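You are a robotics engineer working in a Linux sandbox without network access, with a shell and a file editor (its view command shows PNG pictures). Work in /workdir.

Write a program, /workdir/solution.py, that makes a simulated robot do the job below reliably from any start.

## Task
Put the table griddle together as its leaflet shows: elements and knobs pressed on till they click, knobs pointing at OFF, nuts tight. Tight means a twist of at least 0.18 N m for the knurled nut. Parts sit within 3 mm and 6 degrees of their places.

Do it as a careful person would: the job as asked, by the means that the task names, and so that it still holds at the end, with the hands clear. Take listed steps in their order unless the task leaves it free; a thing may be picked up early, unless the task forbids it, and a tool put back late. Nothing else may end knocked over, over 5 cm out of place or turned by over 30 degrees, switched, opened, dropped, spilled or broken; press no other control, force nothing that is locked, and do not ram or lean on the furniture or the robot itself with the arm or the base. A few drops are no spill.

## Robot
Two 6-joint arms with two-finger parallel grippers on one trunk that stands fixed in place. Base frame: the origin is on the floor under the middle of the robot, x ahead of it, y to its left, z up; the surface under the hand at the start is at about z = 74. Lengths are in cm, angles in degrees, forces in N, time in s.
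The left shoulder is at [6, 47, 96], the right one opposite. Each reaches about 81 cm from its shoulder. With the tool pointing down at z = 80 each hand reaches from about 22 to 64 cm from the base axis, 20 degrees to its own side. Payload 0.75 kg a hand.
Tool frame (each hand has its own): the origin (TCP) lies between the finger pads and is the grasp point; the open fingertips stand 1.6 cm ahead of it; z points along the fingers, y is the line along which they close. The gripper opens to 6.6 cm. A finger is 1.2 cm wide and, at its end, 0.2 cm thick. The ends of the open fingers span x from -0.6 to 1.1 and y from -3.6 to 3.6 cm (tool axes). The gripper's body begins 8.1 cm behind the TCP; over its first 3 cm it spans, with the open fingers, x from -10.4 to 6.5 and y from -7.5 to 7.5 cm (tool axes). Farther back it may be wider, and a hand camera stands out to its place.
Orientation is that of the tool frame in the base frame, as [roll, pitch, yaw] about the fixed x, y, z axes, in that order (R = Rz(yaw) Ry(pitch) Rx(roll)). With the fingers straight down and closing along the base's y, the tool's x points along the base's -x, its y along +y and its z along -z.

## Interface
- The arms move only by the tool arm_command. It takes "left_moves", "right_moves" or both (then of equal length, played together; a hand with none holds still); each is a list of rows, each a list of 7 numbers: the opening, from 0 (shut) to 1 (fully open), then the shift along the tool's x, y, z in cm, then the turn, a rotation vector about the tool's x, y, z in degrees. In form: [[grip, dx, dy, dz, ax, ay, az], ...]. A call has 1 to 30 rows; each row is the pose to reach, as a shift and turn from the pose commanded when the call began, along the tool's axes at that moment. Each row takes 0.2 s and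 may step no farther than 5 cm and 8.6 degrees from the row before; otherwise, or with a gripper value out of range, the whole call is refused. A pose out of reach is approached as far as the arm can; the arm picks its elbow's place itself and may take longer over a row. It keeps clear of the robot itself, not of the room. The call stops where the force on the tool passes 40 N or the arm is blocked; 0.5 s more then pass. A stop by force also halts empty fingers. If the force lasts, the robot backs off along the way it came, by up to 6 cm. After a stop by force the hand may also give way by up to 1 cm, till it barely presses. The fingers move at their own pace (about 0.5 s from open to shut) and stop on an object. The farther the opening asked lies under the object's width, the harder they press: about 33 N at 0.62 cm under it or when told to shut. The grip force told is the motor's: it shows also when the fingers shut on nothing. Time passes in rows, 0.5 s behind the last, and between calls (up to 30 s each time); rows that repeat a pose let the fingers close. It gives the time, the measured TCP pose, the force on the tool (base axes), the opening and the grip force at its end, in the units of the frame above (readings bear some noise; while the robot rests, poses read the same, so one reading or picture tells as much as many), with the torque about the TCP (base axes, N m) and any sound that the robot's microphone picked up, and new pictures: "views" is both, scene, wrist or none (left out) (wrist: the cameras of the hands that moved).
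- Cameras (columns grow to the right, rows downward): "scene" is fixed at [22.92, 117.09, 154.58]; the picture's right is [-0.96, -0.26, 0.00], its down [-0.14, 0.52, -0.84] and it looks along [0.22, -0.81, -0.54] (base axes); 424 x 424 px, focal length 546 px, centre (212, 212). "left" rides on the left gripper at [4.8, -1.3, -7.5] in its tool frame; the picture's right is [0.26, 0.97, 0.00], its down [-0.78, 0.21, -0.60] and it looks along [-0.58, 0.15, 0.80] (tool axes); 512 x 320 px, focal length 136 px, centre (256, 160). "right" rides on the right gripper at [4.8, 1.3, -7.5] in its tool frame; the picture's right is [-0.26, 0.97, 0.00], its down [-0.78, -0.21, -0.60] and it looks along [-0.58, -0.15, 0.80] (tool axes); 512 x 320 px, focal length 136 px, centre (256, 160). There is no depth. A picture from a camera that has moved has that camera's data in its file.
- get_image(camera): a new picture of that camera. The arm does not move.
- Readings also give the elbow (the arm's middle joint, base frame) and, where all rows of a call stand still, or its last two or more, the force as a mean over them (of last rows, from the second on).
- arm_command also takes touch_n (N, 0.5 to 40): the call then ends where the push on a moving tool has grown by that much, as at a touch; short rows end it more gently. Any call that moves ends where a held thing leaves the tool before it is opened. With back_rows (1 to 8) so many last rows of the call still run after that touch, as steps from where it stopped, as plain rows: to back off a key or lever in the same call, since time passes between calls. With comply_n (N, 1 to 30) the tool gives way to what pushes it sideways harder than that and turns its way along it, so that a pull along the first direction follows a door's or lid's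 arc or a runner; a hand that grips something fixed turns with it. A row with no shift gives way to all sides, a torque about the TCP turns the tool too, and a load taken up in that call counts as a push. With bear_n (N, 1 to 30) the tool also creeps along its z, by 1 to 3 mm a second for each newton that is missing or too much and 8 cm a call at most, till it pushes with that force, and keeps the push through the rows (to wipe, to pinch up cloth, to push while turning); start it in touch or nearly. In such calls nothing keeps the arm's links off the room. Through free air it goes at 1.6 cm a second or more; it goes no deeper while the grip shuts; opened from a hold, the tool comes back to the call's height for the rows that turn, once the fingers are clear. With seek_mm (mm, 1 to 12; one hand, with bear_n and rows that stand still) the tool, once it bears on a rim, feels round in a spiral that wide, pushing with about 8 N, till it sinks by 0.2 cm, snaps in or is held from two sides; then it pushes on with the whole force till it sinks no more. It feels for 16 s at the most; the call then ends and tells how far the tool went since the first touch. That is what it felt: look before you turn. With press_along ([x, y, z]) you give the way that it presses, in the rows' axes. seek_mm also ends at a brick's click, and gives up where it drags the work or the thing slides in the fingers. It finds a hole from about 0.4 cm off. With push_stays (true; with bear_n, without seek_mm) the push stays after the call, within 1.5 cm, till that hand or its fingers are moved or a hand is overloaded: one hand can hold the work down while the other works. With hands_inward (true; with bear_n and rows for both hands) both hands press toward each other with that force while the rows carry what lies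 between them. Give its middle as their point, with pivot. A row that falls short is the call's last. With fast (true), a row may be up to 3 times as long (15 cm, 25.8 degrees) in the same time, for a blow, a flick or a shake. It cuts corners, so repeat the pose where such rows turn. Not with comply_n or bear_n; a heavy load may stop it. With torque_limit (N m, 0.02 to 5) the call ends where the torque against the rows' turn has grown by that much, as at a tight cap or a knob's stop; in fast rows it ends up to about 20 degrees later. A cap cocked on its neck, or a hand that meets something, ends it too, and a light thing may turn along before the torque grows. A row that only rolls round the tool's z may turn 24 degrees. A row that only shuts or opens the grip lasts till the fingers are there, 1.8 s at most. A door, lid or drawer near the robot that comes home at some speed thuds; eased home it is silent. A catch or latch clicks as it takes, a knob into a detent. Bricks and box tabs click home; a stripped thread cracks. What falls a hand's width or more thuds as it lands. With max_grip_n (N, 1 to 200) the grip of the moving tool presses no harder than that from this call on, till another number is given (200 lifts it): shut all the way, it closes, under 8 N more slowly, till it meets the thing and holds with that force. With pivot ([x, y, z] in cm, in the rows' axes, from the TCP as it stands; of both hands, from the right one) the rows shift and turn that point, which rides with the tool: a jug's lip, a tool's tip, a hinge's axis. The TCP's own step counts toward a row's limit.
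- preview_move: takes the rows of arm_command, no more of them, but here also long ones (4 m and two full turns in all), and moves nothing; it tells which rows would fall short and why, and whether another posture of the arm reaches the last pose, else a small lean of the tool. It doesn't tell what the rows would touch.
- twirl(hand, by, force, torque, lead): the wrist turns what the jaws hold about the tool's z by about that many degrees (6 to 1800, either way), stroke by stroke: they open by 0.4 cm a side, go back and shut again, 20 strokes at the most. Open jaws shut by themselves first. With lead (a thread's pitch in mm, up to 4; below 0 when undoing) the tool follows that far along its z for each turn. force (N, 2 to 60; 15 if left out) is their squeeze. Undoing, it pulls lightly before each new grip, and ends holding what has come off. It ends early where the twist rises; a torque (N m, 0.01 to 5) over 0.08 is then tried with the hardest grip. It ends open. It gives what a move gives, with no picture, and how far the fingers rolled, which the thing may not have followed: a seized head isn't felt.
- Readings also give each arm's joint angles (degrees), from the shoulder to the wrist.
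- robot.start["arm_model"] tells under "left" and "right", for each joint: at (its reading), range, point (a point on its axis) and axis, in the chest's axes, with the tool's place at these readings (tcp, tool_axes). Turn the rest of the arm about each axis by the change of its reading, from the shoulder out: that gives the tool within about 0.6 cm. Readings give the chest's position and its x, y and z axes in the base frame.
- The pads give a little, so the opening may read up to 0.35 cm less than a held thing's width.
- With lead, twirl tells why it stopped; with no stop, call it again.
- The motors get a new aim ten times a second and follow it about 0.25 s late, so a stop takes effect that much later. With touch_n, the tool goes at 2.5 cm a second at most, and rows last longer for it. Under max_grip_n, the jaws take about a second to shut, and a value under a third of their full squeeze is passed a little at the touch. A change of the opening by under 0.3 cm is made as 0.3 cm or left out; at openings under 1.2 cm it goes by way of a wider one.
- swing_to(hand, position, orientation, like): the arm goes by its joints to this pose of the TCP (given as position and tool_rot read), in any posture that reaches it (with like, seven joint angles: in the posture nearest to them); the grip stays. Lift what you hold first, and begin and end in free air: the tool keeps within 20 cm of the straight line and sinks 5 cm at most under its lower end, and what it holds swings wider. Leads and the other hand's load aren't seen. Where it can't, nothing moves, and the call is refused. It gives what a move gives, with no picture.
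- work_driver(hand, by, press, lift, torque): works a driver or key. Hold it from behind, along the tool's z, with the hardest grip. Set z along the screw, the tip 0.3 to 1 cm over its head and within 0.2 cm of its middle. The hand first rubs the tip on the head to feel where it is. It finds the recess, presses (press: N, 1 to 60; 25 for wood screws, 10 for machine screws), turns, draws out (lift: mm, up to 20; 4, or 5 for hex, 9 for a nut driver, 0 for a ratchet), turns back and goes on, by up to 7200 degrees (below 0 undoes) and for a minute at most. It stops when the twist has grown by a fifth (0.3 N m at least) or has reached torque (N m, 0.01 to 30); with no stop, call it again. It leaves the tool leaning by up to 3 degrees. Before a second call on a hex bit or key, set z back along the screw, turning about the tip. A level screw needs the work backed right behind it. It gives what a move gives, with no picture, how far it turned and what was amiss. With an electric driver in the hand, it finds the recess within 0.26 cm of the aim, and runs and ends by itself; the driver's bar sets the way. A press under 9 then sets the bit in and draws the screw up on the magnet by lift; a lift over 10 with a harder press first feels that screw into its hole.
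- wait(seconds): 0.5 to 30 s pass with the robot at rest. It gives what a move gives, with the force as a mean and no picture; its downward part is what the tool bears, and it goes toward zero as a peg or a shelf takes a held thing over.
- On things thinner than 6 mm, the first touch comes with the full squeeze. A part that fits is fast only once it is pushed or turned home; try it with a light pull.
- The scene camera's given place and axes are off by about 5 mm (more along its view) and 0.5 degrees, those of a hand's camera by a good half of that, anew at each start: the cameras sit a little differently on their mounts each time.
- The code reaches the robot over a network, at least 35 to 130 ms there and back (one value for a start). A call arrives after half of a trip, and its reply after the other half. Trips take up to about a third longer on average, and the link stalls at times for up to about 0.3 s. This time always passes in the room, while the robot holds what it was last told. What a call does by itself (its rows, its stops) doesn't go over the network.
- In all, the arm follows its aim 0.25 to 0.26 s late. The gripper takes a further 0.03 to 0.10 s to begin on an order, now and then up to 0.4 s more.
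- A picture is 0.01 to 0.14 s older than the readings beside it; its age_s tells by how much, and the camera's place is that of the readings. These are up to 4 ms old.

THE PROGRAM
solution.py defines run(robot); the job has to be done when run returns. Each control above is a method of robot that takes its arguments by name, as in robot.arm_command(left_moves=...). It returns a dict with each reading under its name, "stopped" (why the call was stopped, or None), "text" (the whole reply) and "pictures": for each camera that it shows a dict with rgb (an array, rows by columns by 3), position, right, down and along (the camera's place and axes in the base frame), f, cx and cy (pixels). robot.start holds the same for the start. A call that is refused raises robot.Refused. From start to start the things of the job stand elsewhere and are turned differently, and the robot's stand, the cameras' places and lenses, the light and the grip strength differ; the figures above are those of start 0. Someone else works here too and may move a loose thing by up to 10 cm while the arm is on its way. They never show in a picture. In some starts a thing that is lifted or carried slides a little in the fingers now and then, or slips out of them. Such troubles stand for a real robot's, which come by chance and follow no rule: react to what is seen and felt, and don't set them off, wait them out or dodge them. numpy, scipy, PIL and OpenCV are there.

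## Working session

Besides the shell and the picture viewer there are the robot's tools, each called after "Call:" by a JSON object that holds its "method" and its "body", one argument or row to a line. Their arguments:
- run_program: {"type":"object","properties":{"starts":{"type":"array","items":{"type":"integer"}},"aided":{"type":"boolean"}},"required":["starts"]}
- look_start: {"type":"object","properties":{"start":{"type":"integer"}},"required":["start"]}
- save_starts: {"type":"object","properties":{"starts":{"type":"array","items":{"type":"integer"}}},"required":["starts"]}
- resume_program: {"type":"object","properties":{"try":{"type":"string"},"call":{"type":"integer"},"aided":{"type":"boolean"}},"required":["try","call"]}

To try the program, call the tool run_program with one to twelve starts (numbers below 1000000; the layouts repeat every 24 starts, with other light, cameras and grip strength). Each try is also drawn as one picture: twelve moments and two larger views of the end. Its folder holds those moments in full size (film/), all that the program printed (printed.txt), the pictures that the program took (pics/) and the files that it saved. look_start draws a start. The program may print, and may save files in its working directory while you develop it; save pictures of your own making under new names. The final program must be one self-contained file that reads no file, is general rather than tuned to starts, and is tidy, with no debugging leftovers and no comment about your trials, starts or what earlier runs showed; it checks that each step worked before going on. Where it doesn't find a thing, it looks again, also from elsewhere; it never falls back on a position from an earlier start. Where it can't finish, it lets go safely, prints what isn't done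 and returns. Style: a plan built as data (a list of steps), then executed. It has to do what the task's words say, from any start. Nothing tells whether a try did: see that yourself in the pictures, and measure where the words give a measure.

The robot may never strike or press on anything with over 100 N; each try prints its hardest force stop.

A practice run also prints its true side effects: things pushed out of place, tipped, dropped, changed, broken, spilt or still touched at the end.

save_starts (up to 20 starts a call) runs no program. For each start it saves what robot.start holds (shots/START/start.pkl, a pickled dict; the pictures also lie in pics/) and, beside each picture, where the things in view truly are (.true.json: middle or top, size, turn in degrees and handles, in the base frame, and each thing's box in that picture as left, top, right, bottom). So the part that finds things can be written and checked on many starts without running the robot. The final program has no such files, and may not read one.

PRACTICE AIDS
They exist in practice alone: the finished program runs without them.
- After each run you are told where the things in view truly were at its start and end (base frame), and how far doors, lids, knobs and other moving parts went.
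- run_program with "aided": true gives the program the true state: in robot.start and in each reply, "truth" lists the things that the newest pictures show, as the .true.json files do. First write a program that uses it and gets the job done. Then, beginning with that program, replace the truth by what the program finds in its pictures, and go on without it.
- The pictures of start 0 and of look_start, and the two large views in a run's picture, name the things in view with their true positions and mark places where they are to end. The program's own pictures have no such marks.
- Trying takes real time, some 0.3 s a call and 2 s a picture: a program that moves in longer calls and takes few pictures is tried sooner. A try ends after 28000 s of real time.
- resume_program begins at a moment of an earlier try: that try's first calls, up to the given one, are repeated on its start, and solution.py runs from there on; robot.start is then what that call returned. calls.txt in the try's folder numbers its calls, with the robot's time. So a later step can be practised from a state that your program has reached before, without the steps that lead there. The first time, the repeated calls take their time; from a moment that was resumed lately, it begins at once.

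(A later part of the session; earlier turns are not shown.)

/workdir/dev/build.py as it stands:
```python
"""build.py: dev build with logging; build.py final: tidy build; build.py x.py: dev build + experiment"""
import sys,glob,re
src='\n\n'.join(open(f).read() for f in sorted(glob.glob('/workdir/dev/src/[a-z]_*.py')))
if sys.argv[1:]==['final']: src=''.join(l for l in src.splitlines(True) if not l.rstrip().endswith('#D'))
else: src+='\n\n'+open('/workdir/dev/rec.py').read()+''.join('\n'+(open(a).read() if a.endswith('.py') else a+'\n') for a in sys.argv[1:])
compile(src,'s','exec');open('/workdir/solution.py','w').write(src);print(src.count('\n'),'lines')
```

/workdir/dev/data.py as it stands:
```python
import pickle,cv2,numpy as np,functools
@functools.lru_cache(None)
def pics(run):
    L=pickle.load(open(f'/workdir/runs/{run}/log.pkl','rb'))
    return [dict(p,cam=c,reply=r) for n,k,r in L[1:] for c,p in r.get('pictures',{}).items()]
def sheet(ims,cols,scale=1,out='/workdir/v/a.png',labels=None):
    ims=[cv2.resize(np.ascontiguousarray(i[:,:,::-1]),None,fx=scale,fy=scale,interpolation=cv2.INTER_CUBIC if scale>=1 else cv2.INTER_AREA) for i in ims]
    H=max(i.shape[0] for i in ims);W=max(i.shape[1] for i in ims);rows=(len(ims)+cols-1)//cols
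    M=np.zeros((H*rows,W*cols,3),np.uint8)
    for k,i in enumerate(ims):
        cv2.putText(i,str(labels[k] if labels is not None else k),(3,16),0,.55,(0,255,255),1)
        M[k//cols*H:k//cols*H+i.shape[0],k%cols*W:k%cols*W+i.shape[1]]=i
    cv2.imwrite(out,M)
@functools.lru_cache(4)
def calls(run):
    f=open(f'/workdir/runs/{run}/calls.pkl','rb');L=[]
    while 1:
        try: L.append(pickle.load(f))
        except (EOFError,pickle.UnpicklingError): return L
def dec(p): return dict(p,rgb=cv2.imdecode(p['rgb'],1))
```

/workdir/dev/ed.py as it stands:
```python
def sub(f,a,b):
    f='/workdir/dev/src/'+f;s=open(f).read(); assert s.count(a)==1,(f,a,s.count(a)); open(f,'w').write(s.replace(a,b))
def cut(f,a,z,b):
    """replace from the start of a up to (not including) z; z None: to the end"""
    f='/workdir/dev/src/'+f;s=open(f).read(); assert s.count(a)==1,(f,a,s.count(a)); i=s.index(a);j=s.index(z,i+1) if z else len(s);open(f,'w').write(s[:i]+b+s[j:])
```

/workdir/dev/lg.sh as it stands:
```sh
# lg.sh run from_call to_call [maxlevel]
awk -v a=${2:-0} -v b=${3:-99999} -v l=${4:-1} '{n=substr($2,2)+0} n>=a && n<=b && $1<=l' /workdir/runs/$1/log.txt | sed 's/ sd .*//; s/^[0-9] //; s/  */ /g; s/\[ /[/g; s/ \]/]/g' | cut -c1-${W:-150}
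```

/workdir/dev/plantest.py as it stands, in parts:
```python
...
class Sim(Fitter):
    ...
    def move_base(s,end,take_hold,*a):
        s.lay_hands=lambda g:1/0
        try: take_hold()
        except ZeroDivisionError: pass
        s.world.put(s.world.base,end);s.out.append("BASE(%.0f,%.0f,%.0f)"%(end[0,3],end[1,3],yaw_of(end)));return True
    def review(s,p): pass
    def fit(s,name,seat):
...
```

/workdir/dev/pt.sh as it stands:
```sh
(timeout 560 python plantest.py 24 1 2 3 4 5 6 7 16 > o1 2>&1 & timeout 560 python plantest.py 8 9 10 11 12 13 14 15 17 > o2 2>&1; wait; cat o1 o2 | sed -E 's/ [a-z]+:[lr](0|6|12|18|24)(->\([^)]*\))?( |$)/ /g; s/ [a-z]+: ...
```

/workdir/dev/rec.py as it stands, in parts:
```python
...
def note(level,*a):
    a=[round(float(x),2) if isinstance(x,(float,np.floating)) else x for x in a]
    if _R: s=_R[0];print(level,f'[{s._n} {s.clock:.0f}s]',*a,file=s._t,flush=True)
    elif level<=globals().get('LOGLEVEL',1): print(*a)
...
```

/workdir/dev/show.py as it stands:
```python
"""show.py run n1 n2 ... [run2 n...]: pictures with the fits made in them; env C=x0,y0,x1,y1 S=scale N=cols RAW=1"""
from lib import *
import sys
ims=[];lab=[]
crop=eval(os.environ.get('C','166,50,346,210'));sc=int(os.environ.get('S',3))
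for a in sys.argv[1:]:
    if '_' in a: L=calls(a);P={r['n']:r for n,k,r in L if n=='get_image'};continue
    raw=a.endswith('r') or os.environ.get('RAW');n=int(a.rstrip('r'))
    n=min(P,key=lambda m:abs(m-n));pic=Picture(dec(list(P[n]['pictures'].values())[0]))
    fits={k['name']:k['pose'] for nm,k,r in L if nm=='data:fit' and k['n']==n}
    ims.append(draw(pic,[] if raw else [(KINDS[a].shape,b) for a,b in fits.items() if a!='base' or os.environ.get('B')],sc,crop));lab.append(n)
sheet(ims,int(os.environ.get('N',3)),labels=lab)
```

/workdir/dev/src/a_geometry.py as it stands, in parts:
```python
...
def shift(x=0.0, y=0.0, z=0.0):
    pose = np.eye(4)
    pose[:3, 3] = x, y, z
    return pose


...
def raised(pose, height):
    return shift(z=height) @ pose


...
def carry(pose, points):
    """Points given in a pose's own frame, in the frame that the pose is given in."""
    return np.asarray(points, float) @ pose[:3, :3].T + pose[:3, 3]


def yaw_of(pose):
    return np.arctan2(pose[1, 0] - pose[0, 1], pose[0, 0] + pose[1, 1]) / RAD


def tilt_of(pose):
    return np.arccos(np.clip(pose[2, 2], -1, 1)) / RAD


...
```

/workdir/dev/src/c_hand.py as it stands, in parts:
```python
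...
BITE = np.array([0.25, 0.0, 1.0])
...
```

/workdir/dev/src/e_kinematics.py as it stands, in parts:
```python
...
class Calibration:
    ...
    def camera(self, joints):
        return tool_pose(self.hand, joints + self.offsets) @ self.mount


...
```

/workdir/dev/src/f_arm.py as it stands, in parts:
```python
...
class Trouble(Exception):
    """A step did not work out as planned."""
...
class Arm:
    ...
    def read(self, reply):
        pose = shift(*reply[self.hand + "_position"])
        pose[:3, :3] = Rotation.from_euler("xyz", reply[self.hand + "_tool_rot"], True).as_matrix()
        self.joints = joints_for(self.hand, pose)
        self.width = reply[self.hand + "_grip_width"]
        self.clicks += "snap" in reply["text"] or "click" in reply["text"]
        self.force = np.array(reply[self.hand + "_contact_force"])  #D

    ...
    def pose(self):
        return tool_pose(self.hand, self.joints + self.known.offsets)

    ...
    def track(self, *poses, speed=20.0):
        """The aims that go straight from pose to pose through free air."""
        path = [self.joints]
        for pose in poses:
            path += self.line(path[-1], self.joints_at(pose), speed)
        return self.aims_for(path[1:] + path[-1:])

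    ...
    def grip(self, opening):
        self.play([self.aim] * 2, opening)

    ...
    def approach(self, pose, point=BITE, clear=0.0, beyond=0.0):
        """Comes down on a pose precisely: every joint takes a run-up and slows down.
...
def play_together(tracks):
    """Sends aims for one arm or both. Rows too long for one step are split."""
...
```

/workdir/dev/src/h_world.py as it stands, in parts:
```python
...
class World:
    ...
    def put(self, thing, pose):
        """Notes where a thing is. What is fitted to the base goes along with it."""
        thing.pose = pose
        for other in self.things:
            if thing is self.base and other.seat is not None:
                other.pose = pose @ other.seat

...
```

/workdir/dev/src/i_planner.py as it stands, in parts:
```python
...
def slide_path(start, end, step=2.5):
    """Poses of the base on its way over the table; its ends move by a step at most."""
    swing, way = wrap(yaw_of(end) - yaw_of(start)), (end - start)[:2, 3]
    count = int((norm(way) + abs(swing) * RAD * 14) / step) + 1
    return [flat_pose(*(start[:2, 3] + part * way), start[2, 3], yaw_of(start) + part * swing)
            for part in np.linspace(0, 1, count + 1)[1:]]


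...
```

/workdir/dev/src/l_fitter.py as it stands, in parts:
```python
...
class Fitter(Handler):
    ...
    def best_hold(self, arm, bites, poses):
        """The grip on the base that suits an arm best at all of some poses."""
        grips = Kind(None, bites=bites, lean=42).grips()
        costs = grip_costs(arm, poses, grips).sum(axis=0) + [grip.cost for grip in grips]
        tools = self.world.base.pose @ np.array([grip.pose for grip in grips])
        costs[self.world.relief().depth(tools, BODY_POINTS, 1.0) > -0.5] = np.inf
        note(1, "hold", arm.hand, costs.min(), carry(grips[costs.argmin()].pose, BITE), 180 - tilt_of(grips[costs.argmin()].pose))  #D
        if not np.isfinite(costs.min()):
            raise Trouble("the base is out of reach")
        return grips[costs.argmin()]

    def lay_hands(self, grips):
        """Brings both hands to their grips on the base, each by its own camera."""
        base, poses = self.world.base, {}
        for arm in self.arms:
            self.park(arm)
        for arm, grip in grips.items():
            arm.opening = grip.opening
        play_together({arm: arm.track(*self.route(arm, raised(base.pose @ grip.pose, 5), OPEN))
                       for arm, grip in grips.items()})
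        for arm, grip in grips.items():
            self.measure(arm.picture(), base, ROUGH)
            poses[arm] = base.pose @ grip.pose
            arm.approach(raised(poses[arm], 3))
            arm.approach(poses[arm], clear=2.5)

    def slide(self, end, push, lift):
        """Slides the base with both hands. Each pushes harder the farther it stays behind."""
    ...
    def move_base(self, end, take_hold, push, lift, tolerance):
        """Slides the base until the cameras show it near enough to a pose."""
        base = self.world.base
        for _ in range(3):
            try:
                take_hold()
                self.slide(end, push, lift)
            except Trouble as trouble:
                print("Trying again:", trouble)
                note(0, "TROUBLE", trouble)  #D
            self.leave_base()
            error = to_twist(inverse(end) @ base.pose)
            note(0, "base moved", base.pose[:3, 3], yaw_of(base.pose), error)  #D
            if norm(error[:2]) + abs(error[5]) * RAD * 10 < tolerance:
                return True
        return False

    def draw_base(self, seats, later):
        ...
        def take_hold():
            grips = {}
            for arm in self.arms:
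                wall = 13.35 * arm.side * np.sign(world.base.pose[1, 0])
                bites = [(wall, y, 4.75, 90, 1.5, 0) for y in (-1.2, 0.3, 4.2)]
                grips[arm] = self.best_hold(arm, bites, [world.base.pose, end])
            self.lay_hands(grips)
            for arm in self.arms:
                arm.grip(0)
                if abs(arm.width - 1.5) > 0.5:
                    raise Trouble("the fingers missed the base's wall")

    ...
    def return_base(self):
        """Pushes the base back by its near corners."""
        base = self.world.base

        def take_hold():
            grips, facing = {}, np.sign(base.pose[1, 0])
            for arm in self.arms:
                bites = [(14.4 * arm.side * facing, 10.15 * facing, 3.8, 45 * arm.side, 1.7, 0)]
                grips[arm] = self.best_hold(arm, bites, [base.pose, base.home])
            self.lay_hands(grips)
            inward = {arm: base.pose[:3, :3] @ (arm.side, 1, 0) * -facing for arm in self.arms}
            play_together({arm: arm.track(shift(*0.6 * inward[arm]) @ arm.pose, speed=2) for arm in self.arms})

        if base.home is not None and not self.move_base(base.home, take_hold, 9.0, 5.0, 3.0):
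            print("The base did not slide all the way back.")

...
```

```bash
cd /workdir/dev && python - <<'E'
from ed import *
sub('l_fitter.py','''        note(1, "hold", arm.hand, costs.min(), carry(grips[costs.argmin()].pose, BITE), 180 - tilt_of(grips[costs.argmin()].pose))  #D
        if not np.isfinite(costs.min()):
            raise Trouble("the base is out of reach")
        return grips[costs.argmin()]
''','''        note(2, "hold", arm.hand, costs.min(), carry(grips[costs.argmin()].pose, BITE), 180 - tilt_of(grips[costs.argmin()].pose))  #D
        return grips[costs.argmin()] if np.isfinite(costs.min()) else None
''')
sub('l_fitter.py','''    def lay_hands(self, grips):
        """Brings both hands to their grips on the base, each by its own camera."""
        base, poses = self.world.base, {}
        for arm in self.arms:''','''    def lay_hands(self, bites, end):
        """Brings both hands to the base. Returns how far toward a pose they can take it."""
        base = self.world.base
        for farthest in slide_path(base.pose, end, 1.0)[::-1]:
            grips = {arm: self.best_hold(arm, bites[arm], [base.pose, farthest]) for arm in self.arms}
            if all(grips.values()):
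                break
        else:
            raise Trouble("the base is out of reach")
        if not self.robot: return farthest  #D
        for arm in self.arms:''')
sub('l_fitter.py','''            poses[arm] = base.pose @ grip.pose
            arm.approach(raised(poses[arm], 3))
            arm.approach(poses[arm], clear=2.5)
''','''            arm.approach(raised(base.pose @ grip.pose, 3))
            arm.approach(base.pose @ grip.pose, clear=2.5)
        return farthest
''')
sub('l_fitter.py','''                take_hold()
                self.slide(end, push, lift)''','''                self.slide(take_hold(), push, lift)''')
cut('l_fitter.py','''            grips = {}
            for arm in self.arms:
                wall''','''        ranks =''','''            wall = 13.35 * np.sign(world.base.pose[1, 0])
            farthest = self.lay_hands({arm: [(wall * arm.side, y, 4.75, 90, 1.5, 0) for y in (-1.2, 0.3, 4.2)]
                                       for arm in self.arms}, end)
            for arm in self.arms:
                if not self.robot: break  #D
                arm.grip(0)
                if abs(arm.width - 1.5) > 0.5:
                    raise Trouble("the fingers missed the base's wall")
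            return farthest

''')
cut('l_fitter.py','''            grips, facing = {}''','''        if base.home is not None and''','''            facing = np.sign(base.pose[1, 0])
            farthest = self.lay_hands({arm: [(14.4 * arm.side * facing, 10.15 * facing, 3.8, 45 * arm.side, 1.7, 0)]
                                       for arm in self.arms}, base.home)
            if not self.robot: return farthest  #D
            inward = {arm: base.pose[:3, :3] @ (arm.side, 1, 0) * -facing for arm in self.arms}
            play_together({arm: arm.track(shift(*0.6 * inward[arm]) @ arm.pose, speed=2) for arm in self.arms})
            return farthest

''')
s=open('plantest.py').read()
i=s.index("        s.lay_hands=");j=s.index("    def review")
s=s[:i]+'''        s.robot=None
        for _ in range(3):
            e=take_hold();s.world.put(s.world.base,e);s.out.append("BASE(%.0f,%.0f,%.0f)"%(e[0,3],e[1,3],yaw_of(e)))
            if np.allclose(e[:2],end[:2],atol=.05): return True
'''+s[j:]
open('plantest.py','w').write(s)
E
python build.py && timeout 200 python plantest.py 3 | tail -c 200
```

```text
2355 lines
ide:l0->(31,-2^) side:r0 side:l0 knurl:l6->(32,-1^) knurl:r0 knurl:l18->(42,14) knurl:l0 short:r0 short:r6 long:r0 greas:r12 knob:r6 knob:r12 knob:r12 BASE(53,-11,94) BASE(55,-11,90) pin:r0->(30,-17)
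```

Call:
{"method": "run_program", "body": {
  "starts": [26,40,42,43]
}}

```text
start 26: the program ran to its end; ended at 1085 s after 506 calls; force stops 0; side effects: tg pin block was pushed out of place; picture: runs/025_start26/film.png
truly, at the start (base frame, cm): griddle base middle [53.0, -0.5, 77.5], turned -86.0 degrees; long splash guard middle [44.1, -37.9, 77.7], turned 1.0 degrees; grease cup middle [30.2, -17.4, 75.4], turned 128.0 degrees; ceramic rest middle [62.5, -24.3, 74.6], turned 140.0 degrees; ribbed plate middle [33.5, 25.6, 75.3], turned -83.0 degrees; lock pin middle [37.6, -22.6, 75.5], turned 143.0 degrees; side handle middle [32.1, 39.6, 74.7], turned -122.0 degrees; short splash guard middle [36.4, -41.2, 77.7], turned 1.0 degrees; ceramic rest middle [75.0, -30.2, 74.6], turned 141.0 degrees; flat plate middle [50.6, 27.8, 75.3], turned -86.0 degrees; lock pin middle [37.1, 7.8, 75.5], turned 47.0 degrees; side handle middle [46.5, 37.6, 74.7], turned -91.0 degrees; short splash guard middle [51.8, -41.0, 77.7], turned 1.0 degrees; heating element middle [29.9, -27.4, 74.7], turned 0.0 degrees; knurled nut middle [57.8, 41.6, 74.6], turned 160.0 degrees; heating element middle [47.3, -29.1, 74.7], turned -98.0 degrees
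truly, at the end (base frame, cm): griddle base middle [35.2, -4.8, 77.5], turned -85.0 degrees; long splash guard middle [44.1, -37.9, 77.7], turned 1.0 degrees; grease cup middle [56.3, -25.3, 75.4], turned -47.0 degrees; ribbed plate middle [36.9, 1.7, 80.5], turned -85.0 degrees; lock pin middle [43.3, -10.5, 79.7], turned -163.0 degrees; side handle middle [38.5, -20.6, 79.1], turned 95.0 degrees; short splash guard middle [36.4, -41.2, 77.7], turned 1.0 degrees; flat plate middle [37.7, -11.0, 80.5], turned -85.0 degrees; lock pin middle [42.3, 2.2, 79.7], turned 56.0 degrees; side handle middle [36.0, 11.4, 79.1], turned -85.0 degrees; short splash guard middle [51.8, -41.0, 77.7], turned 1.0 degrees; knurled nut middle [36.0, 11.3, 80.5], turned -177.0 degrees; knurled nut middle [62.8, 36.3, 74.6], turned -148.0 degrees; control knob middle [63.4, 23.8, 75.2], turned -148.0 degrees; control knob middle [62.1, 29.9, 75.2], turned -83.0 degrees; control knob middle [64.5, -40.9, 75.2], turned 119.0 degrees
Trying again: the knob is not seen where it should be
Stopped, because 1.0015151515151517 is not a number from 0 to 1. Not done: fit a knurled nut; fit a knurled nut; fit a short guard; fit a short guard; fit a long guard; fit a grease cup; fit a knob; fit a knob; fit a knob; push the base back; put the pin block back

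start 40: the program ran to its end; ended at 1354 s after 543 calls; force stops 0; side effects: tg pin block was pushed out of place; picture: runs/025_start40/film.png
truly, at the start (base frame, cm): griddle base middle [54.6, -5.2, 77.5], turned -90.0 degrees; long splash guard middle [46.8, -41.0, 77.7], turned 2.0 degrees; grease cup middle [41.0, -18.2, 75.4], turned -87.0 degrees; ceramic rest middle [68.9, -21.6, 74.6], turned 98.0 degrees; ribbed plate middle [39.5, 22.0, 75.3], turned 104.0 degrees; lock pin middle [35.3, 9.5, 75.5], turned -38.0 degrees; side handle middle [37.0, 34.3, 74.7], turned -86.0 degrees; short splash guard middle [39.2, -44.5, 77.7], turned 2.0 degrees; ceramic rest middle [69.1, -31.2, 74.6], turned -166.0 degrees; flat plate middle [54.8, 22.0, 75.3], turned -89.0 degrees; lock pin middle [37.3, -4.1, 75.5], turned -119.0 degrees; side handle middle [48.6, 33.4, 74.7], turned -92.0 degrees; short splash guard middle [54.6, -43.9, 77.7], turned 2.0 degrees; heating element middle [37.4, -29.7, 74.7], turned -83.0 degrees; knurled nut middle [62.0, 33.4, 74.6], turned 119.0 degrees; heating element middle [50.1, -30.1, 74.7], turned -164.0 degrees
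truly, at the end (base frame, cm): griddle base middle [41.6, -7.8, 77.5], turned -76.0 degrees; long splash guard middle [46.8, -41.0, 77.7], turned 2.0 degrees; grease cup middle [58.5, -32.8, 75.4], turned -104.0 degrees; ribbed plate middle [42.2, -1.2, 80.5], turned -76.0 degrees; lock pin middle [47.5, 0.1, 79.7], turned -94.0 degrees; side handle middle [47.4, -22.9, 79.1], turned 104.0 degrees; short splash guard middle [39.2, -44.5, 77.7], turned 2.0 degrees; flat plate middle [45.1, -13.5, 80.5], turned -76.0 degrees; lock pin middle [50.4, -12.2, 79.7], turned -75.0 degrees; side handle middle [39.7, 8.1, 79.1], turned -76.0 degrees; short splash guard middle [54.6, -43.9, 77.7], turned 2.0 degrees; knurled nut middle [39.8, 8.2, 80.4], turned 52.0 degrees; knurled nut middle [47.4, -22.9, 80.9], turned -143.0 degrees; control knob middle [30.2, 9.1, 75.2], turned -72.0 degrees; control knob middle [65.3, -44.8, 75.2], turned 145.0 degrees; control knob middle [63.3, -26.8, 75.2], turned -69.0 degrees
Stopped, because 1.0015151515151517 is not a number from 0 to 1. Not done: fit a knurled nut; fit a short guard; fit a short guard; fit a long guard; fit a grease cup; fit a knob; fit a knob; fit a knob; push the base back; put the pin block back

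start 42: the program ran to its end; ended at 301 s after 167 calls; force stops 0; side effects: tg pin block was pushed out of place; picture: runs/025_start42/film.png
truly, at the start (base frame, cm): griddle base middle [55.4, 1.0, 77.5], turned -91.0 degrees; long splash guard middle [45.4, -34.3, 77.7], turned 0.0 degrees; grease cup middle [39.4, 7.8, 75.4], turned -100.0 degrees; ceramic rest middle [68.1, -34.0, 74.6], turned -165.0 degrees; ribbed plate middle [39.4, 27.2, 75.3], turned -82.0 degrees; lock pin middle [28.8, 21.0, 75.5], turned -101.0 degrees; side handle middle [36.9, 38.4, 74.7], turned -83.0 degrees; short splash guard middle [37.7, -37.5, 77.7], turned 0.0 degrees; ceramic rest middle [67.0, -20.0, 74.6], turned -3.0 degrees; flat plate middle [54.8, 27.0, 75.3], turned -89.0 degrees; lock pin middle [37.6, -12.5, 75.5], turned 67.0 degrees; side handle middle [59.9, 38.4, 74.7], turned -89.0 degrees; short splash guard middle [53.1, -37.6, 77.7], turned 0.0 degrees; heating element middle [38.4, -23.0, 74.7], turned -83.0 degrees; knurled nut middle [69.6, 40.4, 74.6], turned -9.0 degrees; heating element middle [52.4, -24.2, 74.7], turned -77.0 degrees
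truly, at the end (base frame, cm): griddle base middle [55.4, 1.0, 77.5], turned -91.0 degrees; long splash guard middle [45.4, -34.3, 77.7], turned 0.0 degrees; grease cup middle [62.0, -27.7, 75.4], turned -128.0 degrees; ceramic rest middle [68.1, -34.0, 74.6], turned -165.0 degrees; ribbed plate middle [39.4, 27.2, 75.3], turned -82.0 degrees; lock pin middle [28.8, 21.0, 75.5], turned -101.0 degrees; side handle middle [36.9, 38.4, 74.7], turned -83.0 degrees; short splash guard middle [37.7, -37.5, 77.7], turned 0.0 degrees; ceramic rest middle [67.0, -20.0, 74.6], turned -3.0 degrees; flat plate middle [54.8, 27.0, 75.3], turned -89.0 degrees; lock pin middle [41.8, -17.0, 74.8], turned 84.0 degrees; side handle middle [59.9, 38.4, 74.7], turned -89.0 degrees; short splash guard middle [53.1, -37.6, 77.7], turned 0.0 degrees; heating element middle [38.4, -23.0, 74.7], turned -83.0 degrees; knurled nut middle [69.6, 40.4, 74.6], turned -9.0 degrees; heating element middle [52.4, -24.2, 74.7], turned -77.0 degrees
Trying again: the lock pin is not seen where it should be
Stopped, because the lock pin can't be moved out of the base's way. Not done: draw the base within reach; fit a ceramic rest; fit a ceramic rest; fit a heating element; fit a heating element; draw the base within reach; fit a ribbed plate; fit a flat plate; fit a lock pin; fit a lock pin; fit a side handle; fit a side handle; fit a knurled nut; fit a knurled nut; fit a short guard; fit a short guard; fit a long guard; fit a grease cup; fit a knob; fit a knob; fit a knob; push the base back; put the pin block back

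start 43: the program ran to its end; ended at 931 s after 537 calls; force stops 0; side effects: tg plate0 on the floor; tg pin0 on the floor; tg pin block was pushed out of place; picture: runs/025_start43/film.png
truly, at the start (base frame, cm): griddle base middle [57.1, 5.5, 77.5], turned -92.0 degrees; long splash guard middle [50.4, -30.3, 77.7], turned 2.0 degrees; grease cup middle [33.2, -9.9, 75.4], turned -91.0 degrees; ceramic rest middle [66.6, -18.1, 74.6], turned -20.0 degrees; ribbed plate middle [39.7, 31.8, 75.3], turned -92.0 degrees; lock pin middle [30.3, 30.2, 75.5], turned 56.0 degrees; side handle middle [36.7, 44.1, 74.7], turned -113.0 degrees; short splash guard middle [42.8, -33.7, 77.7], turned 2.0 degrees; ceramic rest middle [58.6, -22.8, 74.6], turned 129.0 degrees; flat plate middle [55.6, 33.1, 75.3], turned -96.0 degrees; lock pin middle [41.0, -4.5, 75.5], turned -17.0 degrees; side handle middle [50.6, 44.3, 74.7], turned -92.0 degrees; short splash guard middle [58.2, -33.3, 77.7], turned 2.0 degrees; heating element middle [37.3, -20.1, 74.7], turned -93.0 degrees; knurled nut middle [61.2, 45.4, 74.6], turned 83.0 degrees; heating element middle [49.3, -20.3, 74.7], turned -91.0 degrees
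truly, at the end (base frame, cm): griddle base middle [39.1, -6.3, 77.5], turned -90.0 degrees; long splash guard middle [50.4, -30.3, 77.7], turned 2.0 degrees; grease cup middle [67.5, 34.6, 75.4], turned -34.0 degrees; ceramic rest middle [37.6, -12.6, 76.8], turned 90.0 degrees; ribbed plate middle [30.7, 18.6, 0.4], turned -172.0 degrees; lock pin middle [41.3, 31.7, 0.8], turned 94.0 degrees; side handle middle [36.7, 44.1, 74.7], turned -113.0 degrees; short splash guard middle [42.8, -33.7, 77.7], turned 2.0 degrees; ceramic rest middle [37.5, 0.1, 76.8], turned -90.0 degrees; flat plate middle [55.6, 33.1, 75.3], turned -96.0 degrees; lock pin middle [55.1, -24.9, 75.5], turned 116.0 degrees; side handle middle [50.6, 44.3, 74.7], turned -92.0 degrees; short splash guard middle [58.2, -33.3, 77.7], turned 2.0 degrees; heating element middle [40.5, 0.1, 78.1], turned -90.0 degrees; knurled nut middle [61.2, 45.4, 74.6], turned 83.0 degrees; heating element middle [40.5, -12.5, 78.1], turned -90.0 degrees
Trying again: the knob is not seen where it should be
Trying again: the arm stopped (stopped in row 8 (right hand): the held thing left the tool; the commanded pose is now the measured one)
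Trying again: the arm stopped (stopped in row 6 (left hand): the held thing left the tool; the commanded pose is now the measured one)
Trying again: the arm stopped (stopped in row 11 (left hand): the held thing left the tool; the commanded pose is now the measured one)
Stopped, because the ribbed plate was not found again. Not done: fit a ribbed plate; fit a flat plate; fit a lock pin; fit a lock pin; fit a side handle; fit a side handle; fit a knurled nut; fit a knurled nut; fit a short guard; fit a short guard; fit a long guard; fit a grease cup; fit a knob; fit a knob; fit a knob; push the base back; put the pin block back
```

```bash
cd /workdir/dev; W=175 sh lg.sh 025_start43 0 9999 1 | grep -v "choose\|hold\|clear\|== step\|press\|sink\|landed" | sed -n '9,200p' | cut -c1-175 | awk '/peck/{if(++c%4>1)next} {print}' | head -80
```

```text
[71 89s] work pose [42.6 3.] -70.0 42.39 38.79 22.07 268.34
[71 89s] pick grease cup left [33.26 -9.73 74.1] lean 24.0 skew 0 [-60.74 55.87 57.86 -17.04 45.59 42.1]
[77 120s] gripped 3.29 of 3.4 [-0.02 0.14 -0.07 -0.23 -0.07 -0.13]
[79 122s] set down grease cup [67.4 35.2 74.] -34.04
[88 138s] pick knob left [34.27 20.37 73.85] lean 0.0 skew 0 [-43.74 28.74 111.03 -0.59 39.32 40.23]
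[94 148s] gripped 0.89 of 0.9 [0.03 -0.02 0.02 0.04 0.01 -0.13]
[96 150s] set down knob [31.4 22. 74.] 138.65
[104 162s] pick knob left [41.76 19.4 73.82] lean 12.0 skew 0 [-37.13 31.79 105.78 -3.92 29.74 13.21]
[110 173s] gripped 0.89 of 0.9 [-0.1 0.09 -0.01 -0.05 0.04 -0.2]
[112 175s] set down knob [66.2 44.8 74.] -82.96
[120 188s] pick knob right [34.26 13.11 73.82] lean 30.0 skew 0 [69.04 61.69 49.83 -21.37 44.15 36.74]
[123 196s] TROUBLE the knob is not seen where it should be
[128 209s] FOUND knob [42.36 6.97 73.93] 0.02
[128 209s] pick lock pin right [41.02 -4.15 74.] lean 0.0 skew 0 [50.62 53.83 58.6 -1.5 68.47 47.9]
[136 226s] gripped 1.44 of 1.56 [-0.02 0.03 -0.05 -0.07 -0.13 0.01]
[138 228s] set down lock pin [55.4 -24.8 74.] 133.35
[146 242s] pick knob right [42.36 6.97 73.93] lean 24.0 skew 0 [59.74 62.24 46.58 -16.53 51.98 34.51]
[153 255s] gripped 0.89 of 0.9 [-0.01 -0.1 -0.07 0.08 0.06 -0.13]
[155 257s] set down knob [31.4 -28.4 74.] 88.44
[163 270s] pick pin block right [35.49 -1.41 74.05] lean 30.0 skew 0 [51.36 42.87 88.95 37.49 30.66 -72.49]
[170 286s] gripped 2.7 of 2.76 [-0.02 0.09 -0.05 -0.05 -0.25 -0.11]
[172 288s] set down pin block [67.4 -23.6 74.] -84.4
[217 374s] base moved [42.7 3.14 74.07] -70.1 [-0.1 0.14 0.07 -0.03 0.09 -0.1]
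[217 374s] pick ceramic rest right [58.76 -22.43 73.92] lean 24.0 skew 0 [35.22 59.36 53.8 -27.6 68.02 93.01]
[224 390s] gripped 1.29 of 1.4 [0.08 0.05 -0.16 0.07 0.17 -0.27]
[227 395s] SAID arm_command stopped in row 8 (right hand): the held thing left the tool; the commanded pose is now the measured one []
[227 395s] TROUBLE the arm stopped (stopped in row 8 (right hand): the held thing left the tool; the commanded pose is now the measured one)
[236 407s] FOUND ceramic rest [57.6 -15.21 73.97] 0.01
[236 407s] pick ceramic rest right [57.6 -15.21 73.97] lean 24.0 skew 0 [39.91 65.99 40.58 -26.56 72.14 -94.09]
[243 419s] gripped 1.29 of 1.4 [0.02 0.16 0.11 -0.24 -0.56 0.02]
[251 437s] peck 0 offset [0. 0.] at [-0.02 0.01 -0.02 0.01 -0.01 0.07] sunk 0.62 of 0.33
[256 442s] CHECK ceramic rest seated 0.88 astray 0.89 share 0.84 [0.12 0. 0.18] [-2.25 -0.06 -0.1] True
[256 442s] pick ceramic rest right [66.75 -17.56 74.02] lean 36.0 skew 14 [32.3 64.61 47.1 -33.4 44.14 54.17]
[262 453s] gripped 1.26 of 1.4 [0.14 0.01 -0.01 -0.03 0.33 0.24]
[264 455s] set down ceramic rest [60.2 -16.4 74.] 56.27
[272 467s] pick ceramic rest right [60.31 -16.2 73.99] lean 24.0 skew 0 [25.67 55.9 60.88 16.36 44.16 -43.74]
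[278 474s] gripped 1.29 of 1.4 [0.01 -0.04 -0.11 -0.08 0.12 -0.03]
[290 492s] CHECK ceramic rest seated 0.82 astray 0.87 share 0.8 [0.13 -0.08 -0.33] [-1.58 -1.63 -0.03] False
[292 496s] CHECK ceramic rest seated 0.81 astray 0.81 share 0.85 [-0.12 -0.04 0.04] [-0.65 0.16 0.23] True
[292 496s] pick heating element right [41.22 -20.03 73.98] lean 0.0 skew 0 [37.24 36.87 96.42 -1.5 47.67 36.79]
[299 512s] gripped 3.51 of 3.6 [-0.01 -0.02 -0.11 -0.12 -0.33 0.06]
[301 514s] set down heating element [31.4 -17.6 74.] 55.24
[309 528s] pick heating element left [31.34 -17.72 74.01] lean 42.0 skew -14 [-73.68 63.65 52.04 34.08 28.59 -47.69]
[316 547s] gripped 3.89 of 3.6 [-0.07 0.05 -0.05 -0.05 -0.02 0.06]
[318 549s] set down heating element [54.2 20.8 74.] 20.93
[320 556s] SLID False 0.43 0.49 0.96 2.99 [-0.03 -0.19 -0.02 -0.44 3.45 4.81]
[326 564s] pick heating element left [54.32 20.68 73.95] lean 6.0 skew 0 [-27.74 50.51 68.71 -4.17 54.42 31.06]
[334 582s] gripped 3.51 of 3.6 [0.21 -0. 0.13 0.08 0.19 -0.19]
[342 600s] peck 1 offset [-0.04 0.04] at [-0.09 -0.04 0.08 -0.25 -0.18 -0.36] sunk 0.57 of 0.33
[344 603s] SAID arm_command ['heard: snap']
[349 608s] CHECK heating element seated 0.64 astray 0.63 share 0.87 [0.01 -0.06 -0.04] [-0.45 -0.75 0.01] True
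[349 608s] pick heating element right [53.28 -19.98 74.01] lean 24.0 skew 0 [34.83 42.88 87.78 -27.67 33.09 52.94]
[356 625s] gripped 3.51 of 3.6 [-0.08 -0.04 -0.04 -0.2 0.24 0.44]
[363 638s] peck 0 offset [0. 0.] at [0.06 0.03 0.07 0.19 -0.05 -0.03] sunk 0.58 of 0.33
[368 645s] SAID arm_command ['heard: snap']
[373 650s] CHECK heating element seated 0.79 astray 0.79 share 0.74 [0.01 0.04 -0.02] [-0.03 0.35 0.06] True
[373 650s] work pose [39. -6.] -90.0 24.9 24.9 24.9 215.01
[406 719s] base moved [39.14 -5.98 74.11] -89.54 [-0.02 0.14 0.11 0.02 -0.01 0.46]
[406 719s] pick ribbed plate left [39.53 32.16 73.95] lean 0.0 skew 0 [-28.39 20.38 128.4 -0.62 30.33 65.88]
[414 740s] gripped 0.67 of 0.6 [-0.02 -0.12 0.08 0.47 0.09 0.15]
[417 745s] SAID arm_command stopped in row 6 (left hand): the held thing left the tool; the commanded pose is now the measured one ['heard: thud']
[417 745s] TROUBLE the arm stopped (stopped in row 6 (left hand): the held thing left the tool; the commanded pose is now the measured one)
[426 756s] FOUND ribbed plate [37.27 32.33 73.94] 0.01
[426 756s] pick ribbed plate left [37.27 32.33 73.94] lean 6.0 skew 0 [-25.48 17.09 135.42 -13.34 24.72 -100.27]
[432 768s] gripped 0.67 of 0.6 [-0.09 0.04 0.12 -0.11 0.08 0.26]
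[435 774s] SAID arm_command stopped in row 11 (left hand): the held thing left the tool; the commanded pose is now the measured one ['heard: thud, thud']
[435 774s] TROUBLE the arm stopped (stopped in row 11 (left hand): the held thing left the tool; the commanded pose is now the measured one)
[486 849s] close look ribbed plate 0.28 [65.96 19.48]
[508 880s] close look ribbed plate 0.29 [66.21 22.83]
[532 920s] close look ribbed plate 0.3 [66.22 26.24]
[536 927s] close look ribbed plate 0.28 [66.19 22.75]
[536 927s] STOPPED the ribbed plate was not found again
```

View /workdir/runs/025_start43/film.png

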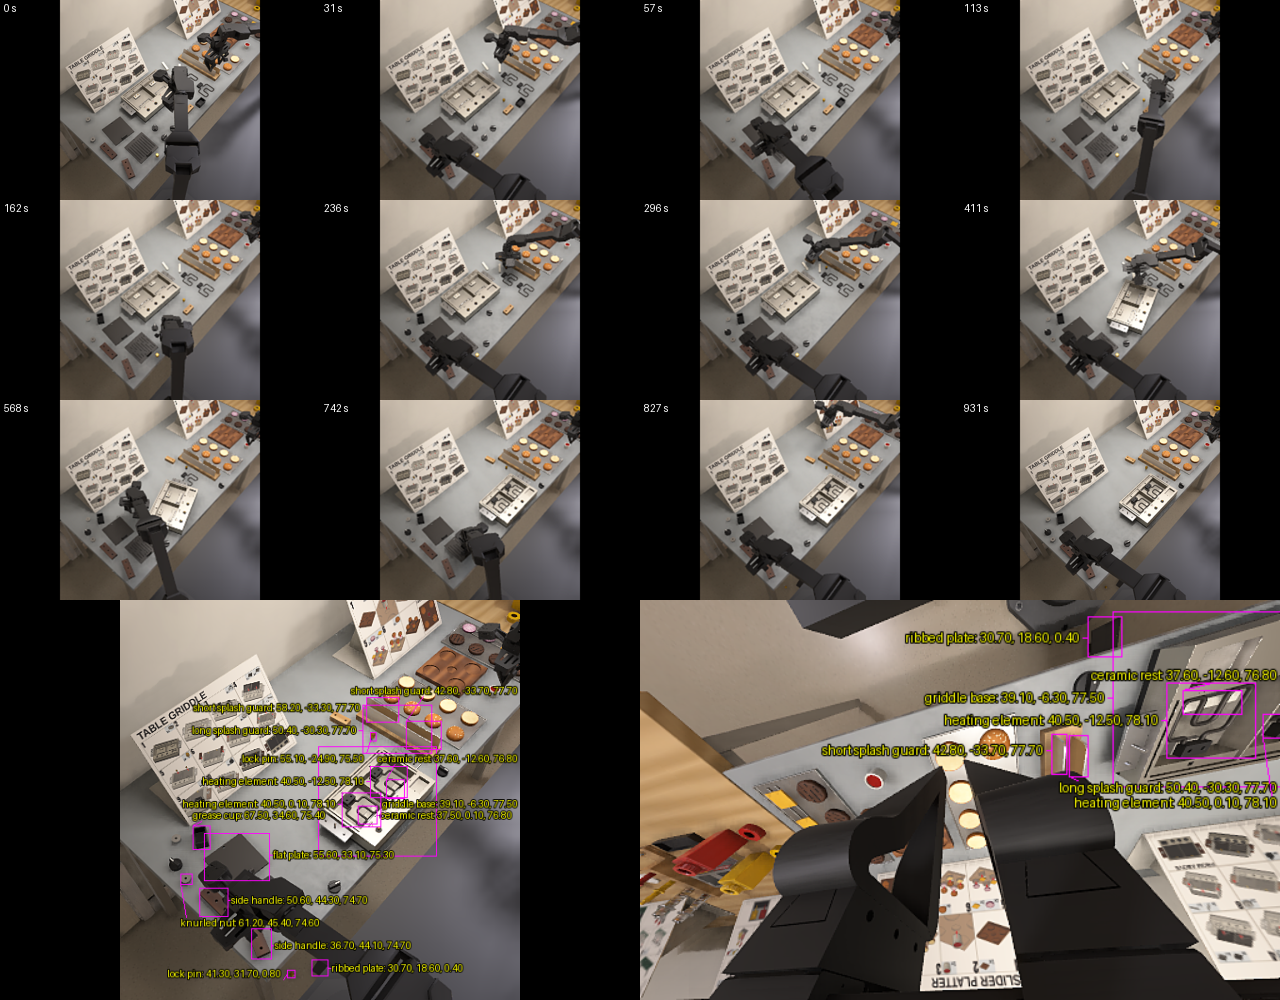

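```bash
cd /workdir/dev && W=200 sh lg.sh 025_start43 407 440 2 | grep -v "candidates\|roll call" | cut -c1-170; cat > t.py <<'E'
from lib import *
L=calls('025_start43')
for nm,k,r in L:
    if nm=='arm_command' and r['n'] in (225,227,414,415,417,418,419,432,433,435,436):
        h='left' if 'left_moves' in k else 'right'
        print(r['n'],r['clock'],r[h+'_position'],r[h+'_tool_rot'],r[h+'_contact_force'],r[h+'_grip_width'],r[h+'_gripper_force'],len(k[h+'_moves']))
        if r['n'] in (227,417,435): print(np.array(k[h+'_moves'])[:14:2].round(1).tolist())
E
python t.py; C=0,0,512,320 S=1 N=3 python show.py 025_start43 416 434 423r 425r 441r 443r
```

```text
[408 722s] measure ribbed plate q 0.75 share 0.86 surprise 0.43 [0.08 0.03 -0.04 0.13 0.03 -0.34]
[410 725s] measure ribbed plate q 0.75 share 0.86 surprise 0.29 [0.03 -0.01 -0.02 0.05 0.02 0.04]
[414 740s] gripped 0.67 of 0.6 [-0.02 -0.12 0.08 0.47 0.09 0.15]
[416 742s] measure ribbed plate q 0.7 share 0.54 surprise 0.85 [0.05 0.02 -0.06 -0.2 0.16 -0.1]
[417 745s] SAID arm_command stopped in row 6 (left hand): the held thing left the tool; the commanded pose is now the measured one ['heard: thud']
[417 745s] TROUBLE the arm stopped (stopped in row 6 (left hand): the held thing left the tool; the commanded pose is now the measured one)
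[426 756s] FOUND ribbed plate [37.27 32.33 73.94] 0.01
[426 756s] choose 0.15 [(2.9, 'left')]
[426 756s] pick ribbed plate left [37.27 32.33 73.94] lean 6.0 skew 0 [-25.48 17.09 135.42 -13.34 24.72 -100.27]
[428 760s] measure ribbed plate q 0.81 share 0.81 surprise 0.33 [0.17 -0.04 -0.03 -0.02 -0.02 0.03]
[430 763s] measure ribbed plate q 0.78 share 0.71 surprise 0.33 [0.03 0. -0.02 0.02 -0.07 -0.12]
[432 768s] gripped 0.67 of 0.6 [-0.09 0.04 0.12 -0.11 0.08 0.26]
[434 770s] measure ribbed plate q 0.77 share 0.41 surprise 0.73 [0.02 -0.03 -0.02 -0.39 -0.07 -0.12]
[435 774s] SAID arm_command stopped in row 11 (left hand): the held thing left the tool; the commanded pose is now the measured one ['heard: thud, thud']
[435 774s] TROUBLE the arm stopped (stopped in row 11 (left hand): the held thing left the tool; the commanded pose is now the measured one)
225 392.2 [57.44, -21.35, 78.8] [-177.6, 25.7, 132.8] [6.4, 5.2, -2.7] 1.29 33.3 7
227 395.0 [55.97, -19.03, 85.21] [-174.0, 21.4, 145.9] [2.0, 0.7, 0.3] 0.0 25.6 30
[[0.0, -0.3, -0.0, -0.9, 0.0, 0.2, 0.1], [0.0, -2.1, -0.2, -4.8, 0.1, 0.2, 0.1], [0.0, -2.9, -0.4, -5.9, 0.3, 0.3, 0.3], [0.0, -0.7, -0.0, -6.6, -1.3, 3.1, -10.0], [0.0, 2.0, 0.5, -7.9, -4.1, 6.6, -24.1], [0.0, 4.6, 0.9, -9.1, -7.7, 9.6, -38.1], [0.0, 7.1, 1.6, -10.7, -12.7, 11.7, -51.9]]
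414 740.3 [34.13, 31.67, 76.53] [178.8, 0.7, 86.1] [-3.9, 2.5, 17.9] 0.67 32.7 2
415 742.3 [33.87, 31.72, 78.76] [179.3, 0.6, 86.1] [-0.4, -0.4, -6.7] 0.67 33.4 7
417 744.6 [33.77, 31.77, 85.32] [179.2, 0.7, 86.0] [3.2, -1.7, 0.7] 0.0 25.5 21
[[0.0, 0.1, -0.2, -0.6, 0.4, 0.2, 0.0], [0.0, -0.0, -0.2, -5.0, 0.5, 0.0, -0.0], [0.0, -0.1, -0.1, -6.4, 0.5, 0.0, 0.0], [0.0, -3.8, -0.1, -5.5, 2.0, 0.5, -0.1], [0.0, -9.1, 0.4, -5.3, 1.9, 0.5, -0.4], [0.0, -14.4, 1.0, -5.2, 2.0, 0.4, -0.7], [0.0, -19.7, 1.5, -5.1, 2.1, 0.2, -1.1]]
418 745.5 [33.76, 31.77, 85.31] [179.2, 0.7, 86.0] [2.0, -0.8, 0.3] 0.0 25.5 2
419 746.5 [33.75, 31.78, 85.3] [179.2, 0.6, 86.0] [2.3, -0.8, 0.0] 0.0 26.3 2
432 768.5 [31.81, 32.29, 76.63] [-178.9, -6.4, -93.1] [-1.8, 0.7, 6.0] 0.67 32.4 2
433 770.5 [31.6, 32.32, 79.05] [-179.5, -6.3, -92.9] [0.1, -0.4, -7.7] 0.67 32.8 7
435 774.1 [32.88, 19.76, 85.29] [179.8, -6.3, -93.1] [0.7, -0.3, -0.5] 0.0 26.2 21
[[0.0, -0.0, 0.2, -0.8, -0.6, -0.1, -0.4], [0.0, 0.6, 0.1, -5.1, -0.6, 0.0, -0.1], [0.0, 0.7, 0.1, -6.5, -0.6, -0.0, -0.1], [0.0, 4.2, -0.2, -5.2, -2.1, -0.6, -0.3], [0.0, 9.5, -1.0, -4.4, -2.2, -0.5, -0.4], [0.0, 14.8, -1.9, -3.7, -2.2, -0.4, -0.6], [0.0, 20.0, -2.8, -3.1, -2.1, -0.4, -0.8]]
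436 775.1 [32.88, 19.76, 85.29] [179.8, -6.3, -93.1] [-0.4, -0.4, -0.4] 0.0 25.5 2
```

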